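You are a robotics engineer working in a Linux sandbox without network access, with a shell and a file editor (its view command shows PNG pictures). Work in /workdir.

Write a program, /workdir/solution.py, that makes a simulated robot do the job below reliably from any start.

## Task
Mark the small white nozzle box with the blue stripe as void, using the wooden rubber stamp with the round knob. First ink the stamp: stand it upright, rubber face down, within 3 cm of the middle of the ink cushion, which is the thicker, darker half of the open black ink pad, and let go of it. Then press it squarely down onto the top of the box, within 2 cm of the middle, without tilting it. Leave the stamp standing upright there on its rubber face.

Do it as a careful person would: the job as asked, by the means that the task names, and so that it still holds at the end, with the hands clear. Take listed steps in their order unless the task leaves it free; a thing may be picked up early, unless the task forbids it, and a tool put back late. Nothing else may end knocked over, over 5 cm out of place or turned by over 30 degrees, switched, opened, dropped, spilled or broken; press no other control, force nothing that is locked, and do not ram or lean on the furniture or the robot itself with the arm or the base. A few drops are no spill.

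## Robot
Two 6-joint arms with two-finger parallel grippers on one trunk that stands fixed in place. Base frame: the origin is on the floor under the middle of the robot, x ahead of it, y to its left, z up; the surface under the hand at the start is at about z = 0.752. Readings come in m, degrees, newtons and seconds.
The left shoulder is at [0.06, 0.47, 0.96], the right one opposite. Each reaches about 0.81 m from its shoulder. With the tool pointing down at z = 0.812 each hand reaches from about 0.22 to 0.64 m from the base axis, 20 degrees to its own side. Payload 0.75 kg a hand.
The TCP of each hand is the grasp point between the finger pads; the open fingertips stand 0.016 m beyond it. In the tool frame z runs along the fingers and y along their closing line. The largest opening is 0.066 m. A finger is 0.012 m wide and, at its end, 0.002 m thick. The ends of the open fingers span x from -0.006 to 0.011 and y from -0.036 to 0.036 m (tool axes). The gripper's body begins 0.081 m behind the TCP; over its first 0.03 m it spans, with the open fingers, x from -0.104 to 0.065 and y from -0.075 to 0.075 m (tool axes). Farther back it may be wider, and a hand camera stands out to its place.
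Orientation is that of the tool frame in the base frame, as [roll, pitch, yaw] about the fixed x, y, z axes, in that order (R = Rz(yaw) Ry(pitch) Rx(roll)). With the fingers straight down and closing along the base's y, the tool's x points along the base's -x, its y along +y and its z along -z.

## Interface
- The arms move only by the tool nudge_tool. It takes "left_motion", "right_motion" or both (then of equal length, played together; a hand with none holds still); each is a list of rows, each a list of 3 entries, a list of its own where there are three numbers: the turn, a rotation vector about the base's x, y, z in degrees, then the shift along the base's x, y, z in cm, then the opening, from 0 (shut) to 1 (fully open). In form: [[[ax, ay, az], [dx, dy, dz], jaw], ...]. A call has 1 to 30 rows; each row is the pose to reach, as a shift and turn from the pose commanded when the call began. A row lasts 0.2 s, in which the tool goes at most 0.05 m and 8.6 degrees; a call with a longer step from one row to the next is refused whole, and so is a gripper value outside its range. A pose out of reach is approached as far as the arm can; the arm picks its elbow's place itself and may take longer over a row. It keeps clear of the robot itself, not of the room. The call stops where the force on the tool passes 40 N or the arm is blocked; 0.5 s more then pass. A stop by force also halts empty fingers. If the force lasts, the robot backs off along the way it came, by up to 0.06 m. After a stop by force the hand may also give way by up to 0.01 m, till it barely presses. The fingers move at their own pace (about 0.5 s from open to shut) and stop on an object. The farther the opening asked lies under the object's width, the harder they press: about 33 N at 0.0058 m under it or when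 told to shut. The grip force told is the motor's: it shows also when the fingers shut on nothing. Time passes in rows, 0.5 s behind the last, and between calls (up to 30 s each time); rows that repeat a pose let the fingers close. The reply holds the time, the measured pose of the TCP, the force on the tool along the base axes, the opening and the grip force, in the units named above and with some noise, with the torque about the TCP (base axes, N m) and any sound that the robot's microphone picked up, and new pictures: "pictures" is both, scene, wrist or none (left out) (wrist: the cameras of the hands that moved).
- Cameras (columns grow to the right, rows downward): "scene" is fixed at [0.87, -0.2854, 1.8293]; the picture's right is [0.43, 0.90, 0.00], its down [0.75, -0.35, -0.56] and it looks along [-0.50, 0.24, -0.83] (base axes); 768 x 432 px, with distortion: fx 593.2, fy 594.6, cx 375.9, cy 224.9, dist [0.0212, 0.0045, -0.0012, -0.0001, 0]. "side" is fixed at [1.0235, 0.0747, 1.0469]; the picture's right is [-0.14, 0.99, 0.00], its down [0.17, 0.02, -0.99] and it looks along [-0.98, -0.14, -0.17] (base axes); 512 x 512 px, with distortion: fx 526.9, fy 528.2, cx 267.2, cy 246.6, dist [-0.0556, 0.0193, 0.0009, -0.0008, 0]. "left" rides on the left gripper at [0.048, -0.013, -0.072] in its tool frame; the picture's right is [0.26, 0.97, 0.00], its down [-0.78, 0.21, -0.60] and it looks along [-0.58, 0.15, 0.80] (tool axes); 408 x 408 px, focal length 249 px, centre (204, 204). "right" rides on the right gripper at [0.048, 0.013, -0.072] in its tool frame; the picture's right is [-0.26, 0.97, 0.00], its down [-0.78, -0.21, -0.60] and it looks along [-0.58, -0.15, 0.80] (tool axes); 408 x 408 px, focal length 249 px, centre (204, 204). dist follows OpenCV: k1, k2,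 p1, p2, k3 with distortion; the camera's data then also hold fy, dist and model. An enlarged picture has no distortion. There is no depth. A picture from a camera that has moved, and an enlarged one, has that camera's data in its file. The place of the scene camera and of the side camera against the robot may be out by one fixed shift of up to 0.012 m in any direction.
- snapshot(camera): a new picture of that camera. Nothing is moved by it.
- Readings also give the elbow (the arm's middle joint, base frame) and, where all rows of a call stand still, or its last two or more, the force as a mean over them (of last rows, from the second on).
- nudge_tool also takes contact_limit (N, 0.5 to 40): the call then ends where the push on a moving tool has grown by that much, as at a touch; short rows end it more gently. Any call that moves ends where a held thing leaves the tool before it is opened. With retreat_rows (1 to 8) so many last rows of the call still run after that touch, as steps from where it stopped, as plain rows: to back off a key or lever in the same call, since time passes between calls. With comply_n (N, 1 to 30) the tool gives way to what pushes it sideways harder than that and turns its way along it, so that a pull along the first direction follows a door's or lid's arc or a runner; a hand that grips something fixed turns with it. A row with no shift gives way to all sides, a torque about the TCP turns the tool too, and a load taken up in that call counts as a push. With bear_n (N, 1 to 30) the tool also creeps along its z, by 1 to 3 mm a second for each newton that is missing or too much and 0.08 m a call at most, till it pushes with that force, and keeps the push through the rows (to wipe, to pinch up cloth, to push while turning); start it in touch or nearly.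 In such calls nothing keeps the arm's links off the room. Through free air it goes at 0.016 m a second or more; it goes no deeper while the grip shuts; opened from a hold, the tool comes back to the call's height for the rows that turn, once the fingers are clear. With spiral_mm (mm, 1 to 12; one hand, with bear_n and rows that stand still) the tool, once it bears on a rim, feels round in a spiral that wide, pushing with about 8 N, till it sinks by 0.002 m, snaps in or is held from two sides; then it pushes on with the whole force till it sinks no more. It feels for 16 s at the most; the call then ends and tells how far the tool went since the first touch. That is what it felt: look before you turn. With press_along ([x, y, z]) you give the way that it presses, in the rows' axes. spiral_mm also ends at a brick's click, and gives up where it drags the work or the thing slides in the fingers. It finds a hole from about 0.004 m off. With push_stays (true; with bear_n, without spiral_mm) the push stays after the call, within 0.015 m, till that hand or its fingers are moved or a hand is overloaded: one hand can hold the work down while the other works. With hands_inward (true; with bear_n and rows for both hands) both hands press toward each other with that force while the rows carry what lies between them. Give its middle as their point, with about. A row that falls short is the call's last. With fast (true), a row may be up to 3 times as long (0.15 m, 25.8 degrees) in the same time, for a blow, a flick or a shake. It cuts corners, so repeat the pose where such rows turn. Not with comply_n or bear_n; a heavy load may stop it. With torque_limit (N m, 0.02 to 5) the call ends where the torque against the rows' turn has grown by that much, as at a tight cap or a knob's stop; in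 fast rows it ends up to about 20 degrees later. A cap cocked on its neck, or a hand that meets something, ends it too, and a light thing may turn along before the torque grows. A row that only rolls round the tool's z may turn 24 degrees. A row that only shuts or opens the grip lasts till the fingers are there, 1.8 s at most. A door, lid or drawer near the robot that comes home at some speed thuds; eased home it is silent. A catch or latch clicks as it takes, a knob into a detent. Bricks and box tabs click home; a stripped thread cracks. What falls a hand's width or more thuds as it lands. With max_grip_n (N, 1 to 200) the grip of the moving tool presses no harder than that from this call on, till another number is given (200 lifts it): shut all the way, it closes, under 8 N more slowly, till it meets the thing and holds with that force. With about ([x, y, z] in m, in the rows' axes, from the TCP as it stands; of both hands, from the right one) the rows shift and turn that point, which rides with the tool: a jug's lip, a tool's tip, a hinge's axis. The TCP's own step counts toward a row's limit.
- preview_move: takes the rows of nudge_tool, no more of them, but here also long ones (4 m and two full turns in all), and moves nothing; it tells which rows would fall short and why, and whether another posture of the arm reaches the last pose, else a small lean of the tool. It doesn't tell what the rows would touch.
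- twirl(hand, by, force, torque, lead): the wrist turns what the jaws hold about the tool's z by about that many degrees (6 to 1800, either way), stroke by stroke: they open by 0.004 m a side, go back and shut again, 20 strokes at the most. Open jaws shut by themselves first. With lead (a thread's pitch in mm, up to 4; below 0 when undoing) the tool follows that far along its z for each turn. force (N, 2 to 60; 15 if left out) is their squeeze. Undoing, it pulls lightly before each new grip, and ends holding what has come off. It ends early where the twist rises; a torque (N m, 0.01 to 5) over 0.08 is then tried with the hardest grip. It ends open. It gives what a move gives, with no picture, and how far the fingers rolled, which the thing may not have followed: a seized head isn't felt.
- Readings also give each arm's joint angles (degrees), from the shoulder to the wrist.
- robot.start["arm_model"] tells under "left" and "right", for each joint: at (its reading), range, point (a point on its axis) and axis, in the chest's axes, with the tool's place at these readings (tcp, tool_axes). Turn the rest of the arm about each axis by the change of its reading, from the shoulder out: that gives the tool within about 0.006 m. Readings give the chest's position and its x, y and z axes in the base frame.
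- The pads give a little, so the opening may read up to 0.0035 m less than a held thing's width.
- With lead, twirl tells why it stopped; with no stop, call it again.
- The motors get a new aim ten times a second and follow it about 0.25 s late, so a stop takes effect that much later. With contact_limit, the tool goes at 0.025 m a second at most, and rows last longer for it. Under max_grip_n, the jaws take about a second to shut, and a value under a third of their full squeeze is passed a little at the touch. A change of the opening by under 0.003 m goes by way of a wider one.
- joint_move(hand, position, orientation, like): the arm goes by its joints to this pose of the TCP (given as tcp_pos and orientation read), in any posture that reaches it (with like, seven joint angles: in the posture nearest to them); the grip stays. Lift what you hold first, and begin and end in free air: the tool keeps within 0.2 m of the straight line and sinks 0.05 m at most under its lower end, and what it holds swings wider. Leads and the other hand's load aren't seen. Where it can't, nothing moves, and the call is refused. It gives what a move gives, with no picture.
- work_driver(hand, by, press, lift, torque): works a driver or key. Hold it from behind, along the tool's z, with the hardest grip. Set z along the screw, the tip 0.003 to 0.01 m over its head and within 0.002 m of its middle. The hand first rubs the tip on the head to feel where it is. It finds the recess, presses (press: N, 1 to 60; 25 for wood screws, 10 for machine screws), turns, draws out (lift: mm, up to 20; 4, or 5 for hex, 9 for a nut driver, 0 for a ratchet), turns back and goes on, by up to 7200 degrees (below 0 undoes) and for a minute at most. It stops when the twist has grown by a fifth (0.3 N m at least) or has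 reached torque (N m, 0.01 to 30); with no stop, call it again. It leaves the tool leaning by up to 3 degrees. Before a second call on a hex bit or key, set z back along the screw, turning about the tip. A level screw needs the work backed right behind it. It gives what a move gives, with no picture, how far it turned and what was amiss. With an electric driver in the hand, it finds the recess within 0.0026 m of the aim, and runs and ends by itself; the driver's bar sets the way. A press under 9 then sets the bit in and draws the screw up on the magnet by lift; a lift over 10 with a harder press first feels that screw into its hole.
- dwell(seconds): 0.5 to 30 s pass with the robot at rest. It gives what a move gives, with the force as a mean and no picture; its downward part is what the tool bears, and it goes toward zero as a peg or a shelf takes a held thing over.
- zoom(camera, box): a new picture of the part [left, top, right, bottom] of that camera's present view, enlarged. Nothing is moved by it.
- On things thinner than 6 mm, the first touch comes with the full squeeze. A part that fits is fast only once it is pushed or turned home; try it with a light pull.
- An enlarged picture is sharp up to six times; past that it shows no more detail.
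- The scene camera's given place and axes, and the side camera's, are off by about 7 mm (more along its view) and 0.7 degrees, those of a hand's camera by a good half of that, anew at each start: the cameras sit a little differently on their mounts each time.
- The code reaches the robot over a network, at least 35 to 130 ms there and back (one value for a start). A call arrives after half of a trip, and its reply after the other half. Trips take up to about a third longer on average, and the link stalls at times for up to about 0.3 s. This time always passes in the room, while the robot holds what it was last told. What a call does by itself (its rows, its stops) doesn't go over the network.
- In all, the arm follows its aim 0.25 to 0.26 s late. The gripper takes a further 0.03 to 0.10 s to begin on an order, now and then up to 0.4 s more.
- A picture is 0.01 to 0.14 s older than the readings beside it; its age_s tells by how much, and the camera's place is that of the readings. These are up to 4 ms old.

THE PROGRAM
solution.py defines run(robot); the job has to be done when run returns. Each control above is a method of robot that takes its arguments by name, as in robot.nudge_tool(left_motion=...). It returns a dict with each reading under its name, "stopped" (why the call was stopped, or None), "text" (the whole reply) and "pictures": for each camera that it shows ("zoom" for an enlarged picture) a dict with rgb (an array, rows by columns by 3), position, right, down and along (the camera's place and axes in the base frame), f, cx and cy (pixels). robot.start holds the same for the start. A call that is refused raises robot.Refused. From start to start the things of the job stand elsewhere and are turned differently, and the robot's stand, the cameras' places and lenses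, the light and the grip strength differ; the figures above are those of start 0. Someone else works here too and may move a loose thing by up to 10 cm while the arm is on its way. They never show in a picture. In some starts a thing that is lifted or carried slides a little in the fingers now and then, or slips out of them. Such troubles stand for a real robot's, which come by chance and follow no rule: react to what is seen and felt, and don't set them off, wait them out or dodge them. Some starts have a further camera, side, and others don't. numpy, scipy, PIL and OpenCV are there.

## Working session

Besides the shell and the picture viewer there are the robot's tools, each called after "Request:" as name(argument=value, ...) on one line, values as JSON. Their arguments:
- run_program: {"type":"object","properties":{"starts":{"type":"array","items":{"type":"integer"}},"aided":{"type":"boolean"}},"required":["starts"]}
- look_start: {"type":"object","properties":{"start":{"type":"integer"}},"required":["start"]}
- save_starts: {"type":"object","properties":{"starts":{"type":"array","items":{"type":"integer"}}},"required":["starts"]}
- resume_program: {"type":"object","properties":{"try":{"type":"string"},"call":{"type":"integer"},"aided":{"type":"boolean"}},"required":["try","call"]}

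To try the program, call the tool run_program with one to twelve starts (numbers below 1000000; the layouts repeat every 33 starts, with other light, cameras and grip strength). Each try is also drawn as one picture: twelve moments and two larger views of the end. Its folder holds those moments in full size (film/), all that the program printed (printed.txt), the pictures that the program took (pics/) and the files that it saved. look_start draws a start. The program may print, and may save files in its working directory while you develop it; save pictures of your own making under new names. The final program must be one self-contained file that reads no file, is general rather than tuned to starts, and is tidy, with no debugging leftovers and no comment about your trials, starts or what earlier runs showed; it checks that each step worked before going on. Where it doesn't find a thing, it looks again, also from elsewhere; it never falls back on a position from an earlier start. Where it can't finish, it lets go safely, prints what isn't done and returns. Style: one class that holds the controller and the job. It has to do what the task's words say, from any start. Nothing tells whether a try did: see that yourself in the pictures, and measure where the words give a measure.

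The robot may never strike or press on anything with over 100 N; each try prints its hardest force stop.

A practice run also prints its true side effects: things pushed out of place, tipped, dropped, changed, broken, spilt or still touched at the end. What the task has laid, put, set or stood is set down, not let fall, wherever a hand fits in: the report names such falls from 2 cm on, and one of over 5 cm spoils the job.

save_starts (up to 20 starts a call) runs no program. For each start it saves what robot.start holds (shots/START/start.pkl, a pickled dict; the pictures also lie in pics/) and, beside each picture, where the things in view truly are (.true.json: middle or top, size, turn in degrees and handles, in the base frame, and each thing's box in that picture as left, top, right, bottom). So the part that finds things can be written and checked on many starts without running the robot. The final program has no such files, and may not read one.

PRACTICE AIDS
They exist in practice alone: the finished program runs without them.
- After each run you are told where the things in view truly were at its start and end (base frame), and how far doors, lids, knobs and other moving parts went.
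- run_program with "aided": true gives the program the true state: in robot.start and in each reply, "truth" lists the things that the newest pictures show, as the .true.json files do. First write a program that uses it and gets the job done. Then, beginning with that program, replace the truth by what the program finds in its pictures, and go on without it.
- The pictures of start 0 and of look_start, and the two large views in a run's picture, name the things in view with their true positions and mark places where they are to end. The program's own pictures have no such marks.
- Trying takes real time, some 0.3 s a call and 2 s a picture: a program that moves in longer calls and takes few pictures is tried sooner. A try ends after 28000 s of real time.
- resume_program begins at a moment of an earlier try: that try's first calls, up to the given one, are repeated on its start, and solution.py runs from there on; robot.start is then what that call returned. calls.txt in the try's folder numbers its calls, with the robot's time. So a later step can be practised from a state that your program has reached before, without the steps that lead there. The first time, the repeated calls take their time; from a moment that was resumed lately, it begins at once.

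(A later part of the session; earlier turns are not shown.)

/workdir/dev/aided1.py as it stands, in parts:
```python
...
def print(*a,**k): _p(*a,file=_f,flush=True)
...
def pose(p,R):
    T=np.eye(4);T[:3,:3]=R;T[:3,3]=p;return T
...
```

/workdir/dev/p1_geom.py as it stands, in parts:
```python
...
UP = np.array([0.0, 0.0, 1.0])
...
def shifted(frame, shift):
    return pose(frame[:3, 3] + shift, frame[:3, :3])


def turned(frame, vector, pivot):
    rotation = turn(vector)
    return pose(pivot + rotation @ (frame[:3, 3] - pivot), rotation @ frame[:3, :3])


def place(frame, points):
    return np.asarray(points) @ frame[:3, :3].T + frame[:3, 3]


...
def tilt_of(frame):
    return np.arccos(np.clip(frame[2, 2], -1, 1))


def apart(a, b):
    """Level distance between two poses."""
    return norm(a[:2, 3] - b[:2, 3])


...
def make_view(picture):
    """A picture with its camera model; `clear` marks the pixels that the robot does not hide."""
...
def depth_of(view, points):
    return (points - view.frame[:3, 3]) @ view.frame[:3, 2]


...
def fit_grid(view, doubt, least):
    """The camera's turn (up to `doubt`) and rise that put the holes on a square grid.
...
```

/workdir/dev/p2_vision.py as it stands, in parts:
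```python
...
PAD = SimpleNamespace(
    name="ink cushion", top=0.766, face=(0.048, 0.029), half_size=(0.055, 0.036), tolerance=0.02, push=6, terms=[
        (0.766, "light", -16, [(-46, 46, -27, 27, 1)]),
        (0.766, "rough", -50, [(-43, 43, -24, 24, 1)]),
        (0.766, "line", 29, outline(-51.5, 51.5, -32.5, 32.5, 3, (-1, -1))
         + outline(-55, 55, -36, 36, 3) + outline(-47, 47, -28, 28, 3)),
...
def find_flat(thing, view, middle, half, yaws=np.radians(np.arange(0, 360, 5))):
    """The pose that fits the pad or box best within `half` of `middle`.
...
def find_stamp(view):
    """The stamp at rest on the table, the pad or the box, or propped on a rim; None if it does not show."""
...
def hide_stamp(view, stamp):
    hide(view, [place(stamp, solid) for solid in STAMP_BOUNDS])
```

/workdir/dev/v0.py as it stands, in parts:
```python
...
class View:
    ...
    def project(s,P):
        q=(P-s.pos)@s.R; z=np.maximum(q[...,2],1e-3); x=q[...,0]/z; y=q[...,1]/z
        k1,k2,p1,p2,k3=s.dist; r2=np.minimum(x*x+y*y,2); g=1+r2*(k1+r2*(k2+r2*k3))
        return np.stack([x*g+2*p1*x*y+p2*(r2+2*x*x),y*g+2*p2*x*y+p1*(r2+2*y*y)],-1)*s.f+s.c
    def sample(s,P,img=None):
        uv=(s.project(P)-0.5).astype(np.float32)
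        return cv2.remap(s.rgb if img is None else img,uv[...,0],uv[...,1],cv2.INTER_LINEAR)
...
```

View /workdir/runs/034_start26/film.png

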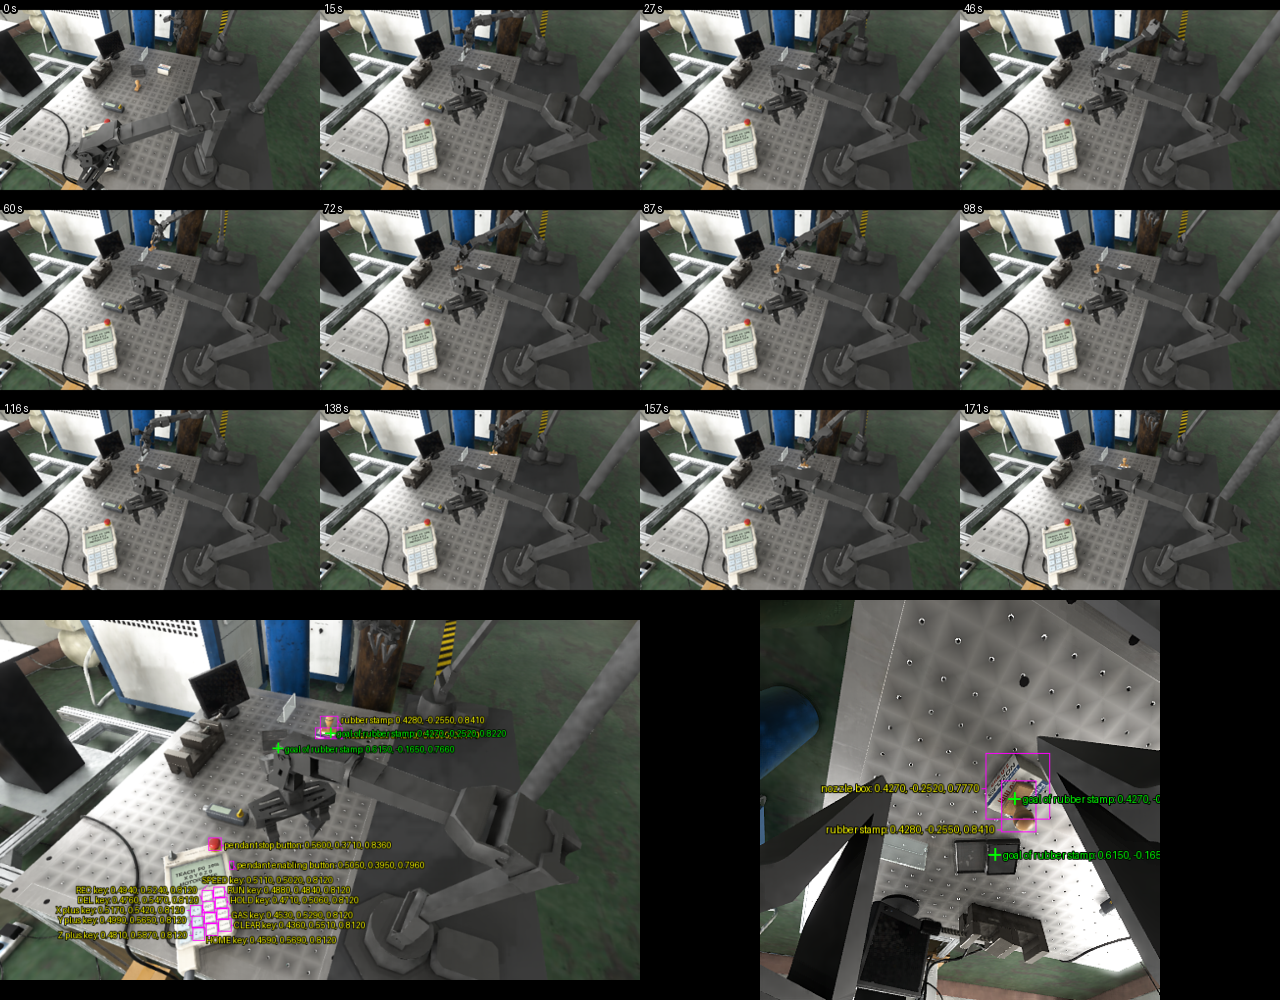

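Request:
run_program(starts=[27,28,29,30,31,32])

```text
start 27: the program ran to its end; ended at 159 s after 74 calls; force stops 0; side effects: none; picture: runs/035_start27/film.png
truly, at the start (base frame, m): rubber stamp middle [0.269, 0.114, 0.791], turned -90.0 degrees; ink pad top [0.435, -0.064, 0.766], turned 144.0 degrees; nozzle box middle [0.321, -0.33, 0.777], turned -123.0 degrees; probe switch middle [0.322, 0.17, 0.789], turned to -0.0 degrees (shut 0.0, open 60.0); laser height probe middle [0.378, 0.17, 0.767], turned 0.0 degrees; ink pad middle [0.414, -0.093, 0.76], turned 144.0 degrees; pendant stop button middle [0.611, 0.321, 0.836], slid to 0.0 (shut 0.0, open 0.006); clear spatter guard middle [0.717, -0.45, 0.787], turned -90.0 degrees; RUN key middle [0.538, 0.434, 0.812], slid to -0.0 (shut 0.0, open 0.002)
truly, at the end (base frame, m): rubber stamp middle [0.322, -0.33, 0.841], turned -114.0 degrees; ink pad top [0.435, -0.063, 0.766], turned 144.0 degrees; nozzle box middle [0.321, -0.33, 0.777], turned -123.0 degrees; probe switch middle [0.322, 0.17, 0.789], turned to -0.0 degrees (shut 0.0, open 60.0); laser height probe middle [0.378, 0.17, 0.767], turned 0.0 degrees; teach pendant middle [0.556, 0.488, 0.785], turned -142.0 degrees
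truly, parts that move: probe switch turns from 0 (shut) to 60 (open) degrees: -0 at the start, -0 to -0 on the way, -0 at the end; pendant stop button slides from 0 (shut) to 6 (open) mm: 0 at the start, 0 to 0 on the way, 0 at the end; RUN key slides from 0 (shut) to 2 (open) mm: -0 at the start, -0 to -0 on the way, -0 at the end; REC key slides from 0 (shut) to 2 (open) mm: -0 at the start, -0 to -0 on the way, -0 at the end; SPEED key slides from 0 (shut) to 2 (open) mm: -0 at the start, -0 to -0 on the way, -0 at the end; X plus key slides from 0 (shut) to 2 (open) mm: -0 at the start, -0 to -0 on the way, -0 at the end; RESET key slides from 0 (shut) to 2 (open) mm: -0 at the start, -0 to -0 on the way, -0 at the end; Y minus key slides from 0 (shut) to 2 (open) mm: -0 at the start, -0 to -0 on the way, -0 at the end

start 28: the program ran to its end; ended at 153 s after 72 calls; force stops 0; side effects: none; picture: runs/035_start28/film.png
truly, at the start (base frame, m): rubber stamp middle [0.241, 0.189, 0.791], turned -90.0 degrees; ink pad top [0.388, -0.042, 0.766], turned 89.0 degrees; nozzle box middle [0.36, -0.199, 0.777], turned 5.0 degrees; probe switch middle [0.26, 0.27, 0.789], turned to -0.0 degrees (shut 0.0, open 60.0); laser height probe middle [0.316, 0.27, 0.767], turned 0.0 degrees; ink pad middle [0.352, -0.041, 0.76], turned 89.0 degrees; pendant stop button middle [0.561, 0.421, 0.836], slid to 0.0 (shut 0.0, open 0.006); pendant enabling button middle [0.505, 0.445, 0.796], slid to -0.0 (shut 0.0, open 0.003)
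truly, at the end (base frame, m): rubber stamp middle [0.36, -0.203, 0.841], turned -164.0 degrees; ink pad top [0.388, -0.042, 0.766], turned 89.0 degrees; nozzle box middle [0.36, -0.199, 0.777], turned 5.0 degrees; probe switch middle [0.26, 0.27, 0.789], turned to -0.0 degrees (shut 0.0, open 60.0); HOLD key middle [0.471, 0.556, 0.812], slid to -0.0 (shut 0.0, open 0.002); GAS key middle [0.453, 0.579, 0.812], slid to -0.0 (shut 0.0, open 0.002); RUN key middle [0.489, 0.534, 0.812], slid to -0.0 (shut 0.0, open 0.002); CLEAR key middle [0.436, 0.601, 0.812], slid to -0.0 (shut 0.0, open 0.002); laser height probe middle [0.316, 0.27, 0.767], turned 0.0 degrees; pendant enabling button middle [0.505, 0.445, 0.796], slid to -0.0 (shut 0.0, open 0.003); pendant stop button middle [0.561, 0.421, 0.836], slid to 0.0 (shut 0.0, open 0.006); REC key middle [0.494, 0.574, 0.812], slid to -0.0 (shut 0.0, open 0.002); DEL key middle [0.476, 0.597, 0.812], slid to -0.0 (shut 0.0, open 0.002); SPEED key middle [0.511, 0.552, 0.812], slid to -0.0 (shut 0.0, open 0.002); HOME key middle [0.459, 0.619, 0.812], slid to -0.0 (shut 0.0, open 0.002); X plus key middle [0.517, 0.592, 0.812], slid to -0.0 (shut 0.0, open 0.002)
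truly, parts that move: probe switch turns from 0 (shut) to 60 (open) degrees: -0 at the start, -0 to -0 on the way, -0 at the end; pendant stop button slides from 0 (shut) to 6 (open) mm: 0 at the start, 0 to 0 on the way, 0 at the end; pendant enabling button slides from 0 (shut) to 3 (open) mm: -0 at the start, -0 to -0 on the way, -0 at the end; HOLD key slides from 0 (shut) to 2 (open) mm: -0 at the start, -0 to -0 on the way, -0 at the end; RUN key slides from 0 (shut) to 2 (open) mm: -0 at the start, -0 to -0 on the way, -0 at the end; GAS key slides from 0 (shut) to 2 (open) mm: -0 at the start, -0 to -0 on the way, -0 at the end; CLEAR key slides from 0 (shut) to 2 (open) mm: -0 at the start, -0 to -0 on the way, -0 at the end; REC key slides from 0 (shut) to 2 (open) mm: -0 at the start, -0 to -0 on the way, -0 at the end

start 29: the program ran to its end; ended at 164 s after 79 calls; force stops 0; side effects: none; picture: runs/035_start29/film.png
truly, at the start (base frame, m): rubber stamp middle [0.498, 0.025, 0.791], turned -90.0 degrees; ink pad top [0.367, -0.137, 0.766], turned -77.0 degrees; nozzle box middle [0.404, -0.426, 0.777], turned -159.0 degrees; ink pad middle [0.402, -0.129, 0.76], turned -77.0 degrees; probe switch middle [0.49, 0.159, 0.789], turned to -0.0 degrees (shut 0.0, open 60.0); laser height probe middle [0.545, 0.159, 0.767], turned 0.0 degrees
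truly, at the end (base frame, m): rubber stamp middle [0.408, -0.426, 0.841], turned -160.0 degrees; ink pad top [0.365, -0.138, 0.766], turned -76.0 degrees; nozzle box middle [0.404, -0.426, 0.777], turned -159.0 degrees; GAS key middle [0.503, 0.579, 0.812], slid to -0.0 (shut 0.0, open 0.002); CLEAR key middle [0.486, 0.601, 0.812], slid to -0.0 (shut 0.0, open 0.002); HOLD key middle [0.521, 0.556, 0.812], slid to -0.0 (shut 0.0, open 0.002); RUN key middle [0.538, 0.534, 0.812], slid to -0.0 (shut 0.0, open 0.002); pendant enabling button middle [0.555, 0.445, 0.796], slid to -0.0 (shut 0.0, open 0.003); DEL key middle [0.526, 0.597, 0.812], slid to -0.0 (shut 0.0, open 0.002); HOME key middle [0.509, 0.619, 0.812], slid to -0.0 (shut 0.0, open 0.002); REC key middle [0.544, 0.574, 0.812], slid to -0.0 (shut 0.0, open 0.002); pendant stop button middle [0.61, 0.421, 0.836], slid to 0.0 (shut 0.0, open 0.006); SPEED key middle [0.561, 0.552, 0.812], slid to -0.0 (shut 0.0, open 0.002); Y plus key middle [0.549, 0.615, 0.812], slid to -0.0 (shut 0.0, open 0.002); Z plus key middle [0.531, 0.637, 0.812], slid to -0.0 (shut 0.0, open 0.002); X plus key middle [0.567, 0.592, 0.812], slid to -0.0 (shut 0.0, open 0.002)
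truly, parts that move: probe switch turns from 0 (shut) to 60 (open) degrees: -0 at the start, -0 to -0 on the way, -0 at the end; GAS key slides from 0 (shut) to 2 (open) mm: -0 at the start, -0 to -0 on the way, -0 at the end; HOLD key slides from 0 (shut) to 2 (open) mm: -0 at the start, -0 to -0 on the way, -0 at the end; CLEAR key slides from 0 (shut) to 2 (open) mm: -0 at the start, -0 to -0 on the way, -0 at the end; RUN key slides from 0 (shut) to 2 (open) mm: -0 at the start, -0 to -0 on the way, -0 at the end; pendant enabling button slides from 0 (shut) to 3 (open) mm: -0 at the start, -0 to -0 on the way, -0 at the end; DEL key slides from 0 (shut) to 2 (open) mm: -0 at the start, -0 to -0 on the way, -0 at the end; REC key slides from 0 (shut) to 2 (open) mm: -0 at the start, -0 to -0 on the way, -0 at the end

start 30: the program ran to its end; ended at 228 s after 112 calls; force stops 0; side effects: none; picture: runs/035_start30/film.png
truly, at the start (base frame, m): rubber stamp middle [0.528, 0.055, 0.791], turned -90.0 degrees; ink pad top [0.428, -0.123, 0.766], turned -37.0 degrees; nozzle box middle [0.56, -0.354, 0.777], turned 122.0 degrees; ink pad middle [0.45, -0.094, 0.76], turned -37.0 degrees; probe switch middle [0.536, 0.22, 0.789], turned to -0.0 degrees (shut 0.0, open 60.0); clear spatter guard middle [0.667, -0.4, 0.787], turned -90.0 degrees
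truly, at the end (base frame, m): rubber stamp middle [0.564, -0.354, 0.841], turned 120.0 degrees; ink pad top [0.428, -0.123, 0.766], turned -37.0 degrees; nozzle box middle [0.56, -0.354, 0.777], turned 122.0 degrees; GAS key middle [0.453, 0.529, 0.812], slid to -0.0 (shut 0.0, open 0.002); CLEAR key middle [0.436, 0.551, 0.812], slid to -0.0 (shut 0.0, open 0.002); HOLD key middle [0.471, 0.506, 0.812], slid to -0.0 (shut 0.0, open 0.002); RUN key middle [0.488, 0.484, 0.812], slid to -0.0 (shut 0.0, open 0.002); DEL key middle [0.476, 0.547, 0.812], slid to -0.0 (shut 0.0, open 0.002); HOME key middle [0.459, 0.569, 0.812], slid to -0.0 (shut 0.0, open 0.002); REC key middle [0.494, 0.524, 0.812], slid to -0.0 (shut 0.0, open 0.002); SPEED key middle [0.511, 0.502, 0.812], slid to -0.0 (shut 0.0, open 0.002); pendant enabling button middle [0.505, 0.395, 0.796], slid to -0.0 (shut 0.0, open 0.003); Y plus key middle [0.499, 0.565, 0.812], slid to -0.0 (shut 0.0, open 0.002); Z plus key middle [0.481, 0.587, 0.812], slid to -0.0 (shut 0.0, open 0.002); pendant stop button middle [0.56, 0.371, 0.836], slid to 0.0 (shut 0.0, open 0.006); X plus key middle [0.517, 0.542, 0.812], slid to -0.0 (shut 0.0, open 0.002)
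truly, parts that move: probe switch turns from 0 (shut) to 60 (open) degrees: -0 at the start, -0 to -0 on the way, -0 at the end; GAS key slides from 0 (shut) to 2 (open) mm: -0 at the start, -0 to -0 on the way, -0 at the end; CLEAR key slides from 0 (shut) to 2 (open) mm: -0 at the start, -0 to -0 on the way, -0 at the end; HOLD key slides from 0 (shut) to 2 (open) mm: -0 at the start, -0 to -0 on the way, -0 at the end; RUN key slides from 0 (shut) to 2 (open) mm: -0 at the start, -0 to -0 on the way, -0 at the end; DEL key slides from 0 (shut) to 2 (open) mm: -0 at the start, -0 to -0 on the way, -0 at the end; HOME key slides from 0 (shut) to 2 (open) mm: -0 at the start, -0 to -0 on the way, -0 at the end; REC key slides from 0 (shut) to 2 (open) mm: -0 at the start, -0 to -0 on the way, -0 at the end

start 31: the program ran to its end; ended at 165 s after 74 calls; force stops 0; side effects: none; picture: runs/035_start31/film.png
truly, at the start (base frame, m): rubber stamp middle [0.332, 0.234, 0.791], turned -90.0 degrees; ink pad top [0.359, -0.025, 0.766], turned -76.0 degrees; nozzle box middle [0.347, -0.14, 0.777], turned -2.0 degrees; ink pad middle [0.394, -0.016, 0.76], turned -76.0 degrees; probe switch middle [0.441, 0.27, 0.789], turned to -0.0 degrees (shut 0.0, open 60.0); laser height probe middle [0.497, 0.27, 0.767], turned 0.0 degrees; clear spatter guard middle [0.717, -0.35, 0.787], turned -90.0 degrees
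truly, at the end (base frame, m): rubber stamp middle [0.349, -0.141, 0.841], turned -169.0 degrees; ink pad top [0.359, -0.025, 0.766], turned -76.0 degrees; nozzle box middle [0.347, -0.14, 0.777], turned -2.0 degrees; probe switch middle [0.441, 0.27, 0.789], turned to -0.0 degrees (shut 0.0, open 60.0); laser height probe middle [0.497, 0.27, 0.767], turned 0.0 degrees
truly, parts that move: probe switch turns from 0 (shut) to 60 (open) degrees: -0 at the start, -0 to -0 on the way, -0 at the end; HOLD key slides from 0 (shut) to 2 (open) mm: -0 at the start, -0 to -0 on the way, -0 at the end; RUN key slides from 0 (shut) to 2 (open) mm: -0 at the start, -0 to -0 on the way, -0 at the end; REC key slides from 0 (shut) to 2 (open) mm: -0 at the start, -0 to -0 on the way, -0 at the end; pendant stop button slides from 0 (shut) to 6 (open) mm: 0 at the start, 0 to 0 on the way, 0 at the end; Y plus key slides from 0 (shut) to 2 (open) mm: -0 at the start, -0 to -0 on the way, -0 at the end; X plus key slides from 0 (shut) to 2 (open) mm: -0 at the start, -0 to -0 on the way, -0 at the end; Y minus key slides from 0 (shut) to 2 (open) mm: -0 at the start, -0 to -0 on the way, -0 at the end

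start 32: the program ran to its end; ended at 240 s after 111 calls; force stops 0; side effects: none; picture: runs/035_start32/film.png
truly, at the start (base frame, m): rubber stamp middle [0.521, 0.102, 0.791], turned -90.0 degrees; ink pad top [0.66, -0.169, 0.766], turned 70.0 degrees; nozzle box middle [0.398, -0.2, 0.777], turned 128.0 degrees; probe switch middle [0.581, 0.27, 0.789], turned to -0.0 degrees (shut 0.0, open 60.0); ink pad middle [0.626, -0.156, 0.76], turned 70.0 degrees; laser height probe middle [0.637, 0.27, 0.767], turned 0.0 degrees; clear spatter guard middle [0.717, -0.35, 0.787], turned -90.0 degrees
truly, at the end (base frame, m): rubber stamp middle [0.397, -0.199, 0.841], turned 130.0 degrees; ink pad top [0.66, -0.169, 0.766], turned 70.0 degrees; nozzle box middle [0.398, -0.2, 0.777], turned 128.0 degrees; pendant enabling button middle [0.555, 0.445, 0.796], slid to -0.0 (shut 0.0, open 0.003); pendant stop button middle [0.611, 0.421, 0.836], slid to 0.0 (shut 0.0, open 0.006); teach pendant middle [0.556, 0.588, 0.785], turned -142.0 degrees; probe switch middle [0.581, 0.27, 0.789], turned to -0.0 degrees (shut 0.0, open 60.0)
truly, parts that move: probe switch turns from 0 (shut) to 60 (open) degrees: -0 at the start, -0 to -0 on the way, -0 at the end; pendant enabling button slides from 0 (shut) to 3 (open) mm: -0 at the start, -0 to -0 on the way, -0 at the end; pendant stop button slides from 0 (shut) to 6 (open) mm: 0 at the start, 0 to 0 on the way, 0 at the end; vise screw turns from 0 (shut) to 360 (open) degrees: 0 at the start, 0 to 0 on the way, 0 at the end; vise jaw slides from -70 (shut) to 36 (open) mm: 0 at the start, 0 to 0 on the way, 0 at the end; GAS key slides from 0 (shut) to 2 (open) mm: -0 at the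 start, -0 to -0 on the way, -0 at the end; HOLD key slides from 0 (shut) to 2 (open) mm: -0 at the start, -0 to -0 on the way, -0 at the end; CLEAR key slides from 0 (shut) to 2 (open) mm: -0 at the start, -0 to -0 on the way, -0 at the end
```

```bash
cd /workdir; cmp solution.py dev/final_v1.py && cmp solution.py runs/035_start32/solution.py && echo same; for k in 27 28 29 30 31 32; do echo "$k: $(cat runs/035_start$k/printed.txt)"; done; ls runs/035_start30/pics | head -80; ls runs/035_start32/pics | wc -l
```

```text
same
27: 
28: 
29: 
30: 
31: 
32: 
000_left.json
000_left.png
000_right.json
000_right.png
000_scene.json
000_scene.png
000_side.json
000_side.png
001_zoom.json
001_zoom.png
005_zoom.json
005_zoom.png
008_right.json
008_right.png
011_zoom.json
011_zoom.png
014_left.json
014_left.png
016_left.json
016_left.png
021_right.json
021_right.png
028_left.json
028_left.png
031_left.json
031_left.png
034_left.json
034_left.png
036_left.json
036_left.png
044_left.json
044_left.png
047_left.json
047_left.png
050_left.json
050_left.png
053_left.json
053_left.png
064_right.json
064_right.png
066_right.json
066_right.png
070_right.json
070_right.png
073_right.json
073_right.png
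076_right.json
076_right.png
078_right.json
078_right.png
083_right.json
083_right.png
087_right.json
087_right.png
089_right.json
089_right.png
092_right.json
092_right.png
099_right.json
099_right.png
101_zoom.json
101_zoom.png
104_right.json
104_right.png
106_right.json
106_right.png
110_right.json
110_right.png
113_right.json
113_right.png
115_right.json
115_right.png
117_right.json
117_right.png
122_right.json
122_right.png
126_right.json
126_right.png
130_right.json
130_right.png
84
```

```bash
cd /workdir/dev; cat > t_ink.py <<'E'
import sys,glob,json,os
from p3_job import *
from PIL import Image
def load(f):
    j=json.load(open(f[:-4]+'.json')); j['rgb']=np.array(Image.open(f).convert('RGB')); return j
dirs=[d for a in sys.argv[1:] for d in sorted(glob.glob(f'../runs/{a}'))]; tiles=[]
for d in dirs:
    fs=sorted(glob.glob(d+'/pics/*.png')); z=max(i for i,f in enumerate(fs) if 'zoom' in f)
    f=fs[z-1]; v=make_view(load(f))
    g=fit_grid(v,np.radians(9),8)
    if g: v.frame=shifted(turned(v.frame,g.turn,v.frame[:3,3]),g.rise*UP)
    s=find_stamp(v); hide_stamp(v,s.pose); p=find_flat(PAD,v,s.pose[:2,3],.12)
    name=d.split('_start')[1]
    print(name,os.path.basename(f),f'stamp-cushion {1000*apart(s.pose,p.pose):.1f} mm, foot z {s.pose[2,3]:.3f}, tilt {np.degrees(tilt_of(s.pose)):.1f}, overlap {s.overlap:.2f}, pad merit {p.merit:.1f}',flush=True)
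    c=project(v,place(s.pose,.02*UP)); r=v.focal*.085/depth_of(v,s.pose[:3,3])
    M=np.array([[150/r,0,150-150/r*c[0]],[0,150/r,150-150/r*c[1]]]); t=cv2.warpAffine(v.rgb,M,(300,300),flags=cv2.INTER_CUBIC)
    t=(255*(t/255.)**.7).astype(np.uint8); cv2.putText(t,name,(4,20),0,.7,(255,255,0),2); tiles.append(t)
while len(tiles)%5: tiles.append(0*tiles[0])
Image.fromarray(np.vstack([np.hstack(tiles[i:i+5]) for i in range(0,len(tiles),5)])).save('ink_check.png')
E
cat ../runs/035_start30/pics/099_right.json | head -c 600; echo; OMP_NUM_THREADS=1 python3 t_ink.py '034_*' '035_*'
```

```text
{"position": [0.3626, -0.1287, 1.0536], "right": [-0.4498, 0.8923, 0.0371], "down": [0.7038, 0.3287, 0.6298], "along": [0.5498, 0.3095, -0.7758], "f": 248.9, "cx": 204.0, "cy": 204.0, "age_s": 0.023}
20 054_right.png stamp-cushion 6.7 mm, foot z 0.754, tilt 0.3, overlap 0.88, pad merit 17.4
21 055_right.png stamp-cushion 3.0 mm, foot z 0.766, tilt 0.5, overlap 0.89, pad merit 23.5
22 057_right.png stamp-cushion 0.0 mm, foot z 0.766, tilt 0.2, overlap 0.91, pad merit 23.4
23 052_right.png stamp-cushion 0.0 mm, foot z 0.766, tilt 0.1, overlap 0.90, pad merit 14.0
24 059_left.png stamp-cushion 12.7 mm, foot z 0.766, tilt 0.0, overlap 0.90, pad merit 18.6
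25 050_right.png stamp-cushion 12.4 mm, foot z 0.766, tilt 0.1, overlap 0.91, pad merit 14.3
26 056_right.png stamp-cushion 6.7 mm, foot z 0.755, tilt 0.2, overlap 0.87, pad merit 17.1
27 052_right.png stamp-cushion 3.0 mm, foot z 0.766, tilt 0.1, overlap 0.90, pad merit 20.5
28 051_right.png stamp-cushion 3.0 mm, foot z 0.766, tilt 0.3, overlap 0.91, pad merit 25.7
29 058_right.png stamp-cushion 6.7 mm, foot z 0.767, tilt 0.1, overlap 0.90, pad merit 23.5
30 099_right.png stamp-cushion 0.0 mm, foot z 0.766, tilt 0.1, overlap 0.89, pad merit 21.6
31 055_right.png stamp-cushion 0.0 mm, foot z 0.766, tilt 0.2, overlap 0.91, pad merit 23.1
32 100_right.png stamp-cushion 3.0 mm, foot z 0.766, tilt 0.3, overlap 0.90, pad merit 18.0
```

View /workdir/dev/ink_check.png

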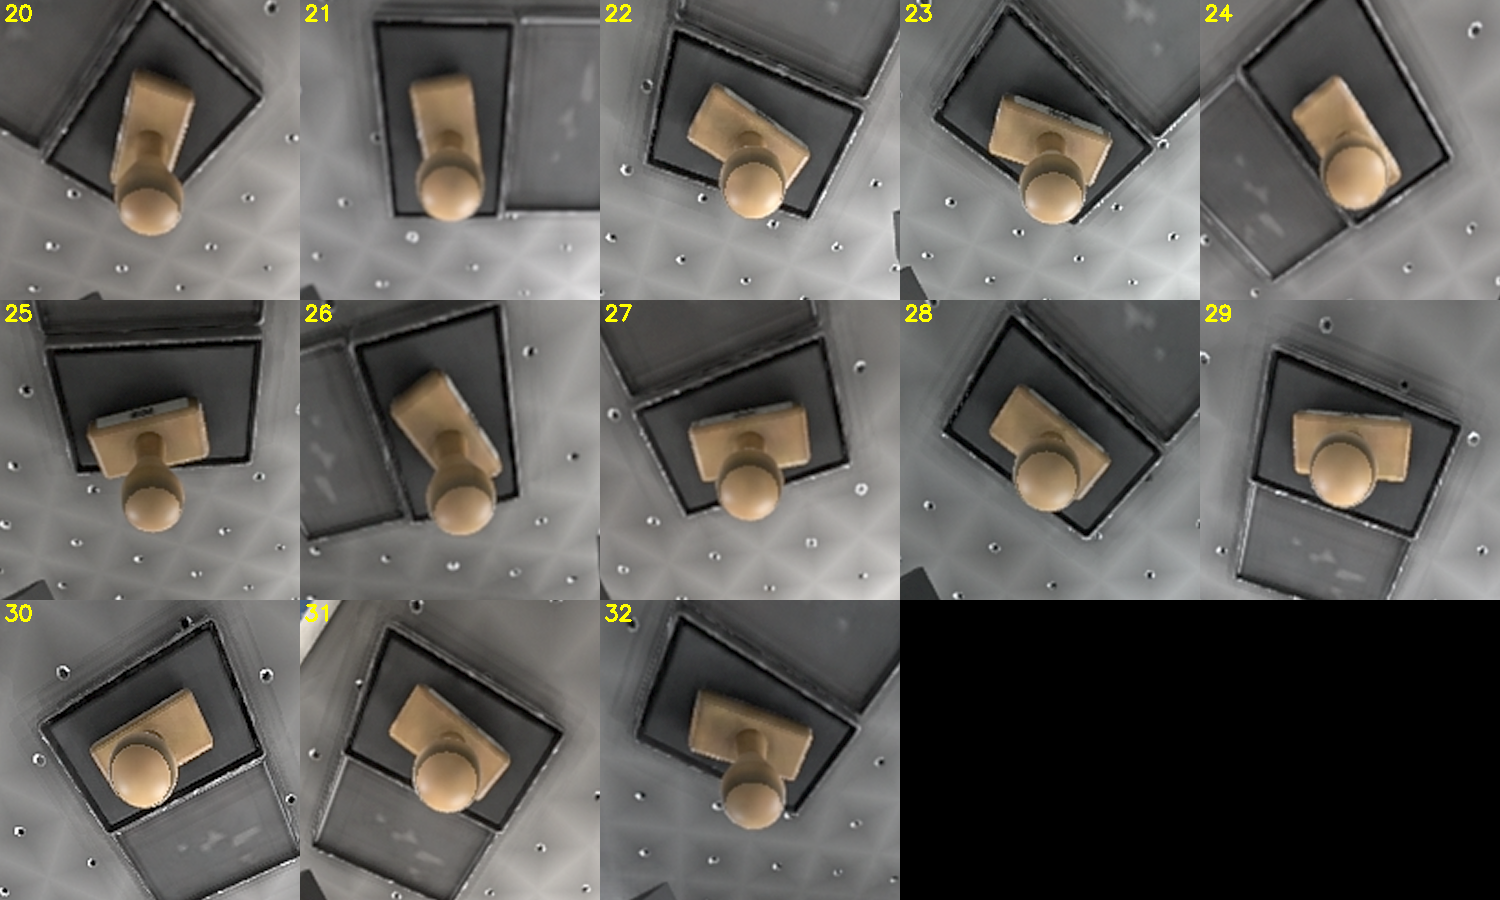

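```bash
cd /workdir/dev; python3 - <<'E'
from PIL import Image, ImageDraw
import glob,os,random
rows=[]
for k in (30,32):
    fs=[f for f in sorted(glob.glob(f'../runs/035_start{k}/pics/*.png'))[4:] if 'zoom' not in f and int(os.path.basename(f)[:3])>30][:20:2]
    rows.append(fs)
S=Image.new('RGB',(1500,1200))
for r,fs in enumerate(rows):
    for i,f in enumerate(fs):
        im=Image.open(f).convert('RGB').resize((300,300)); ImageDraw.Draw(im).text((4,4),f.split('_start')[1].replace('/pics/',' '),fill=(255,255,0)); S.paste(im,(i%5*300,(2*r+i//5)*300))
S.save('long_runs.png')
print(random.sample(range(1000,1000000),12))
E
```

```text
[517590, 598735, 297253, 98551, 626616, 723857, 564406, 376320, 561136, 638344, 133704, 151399]
```

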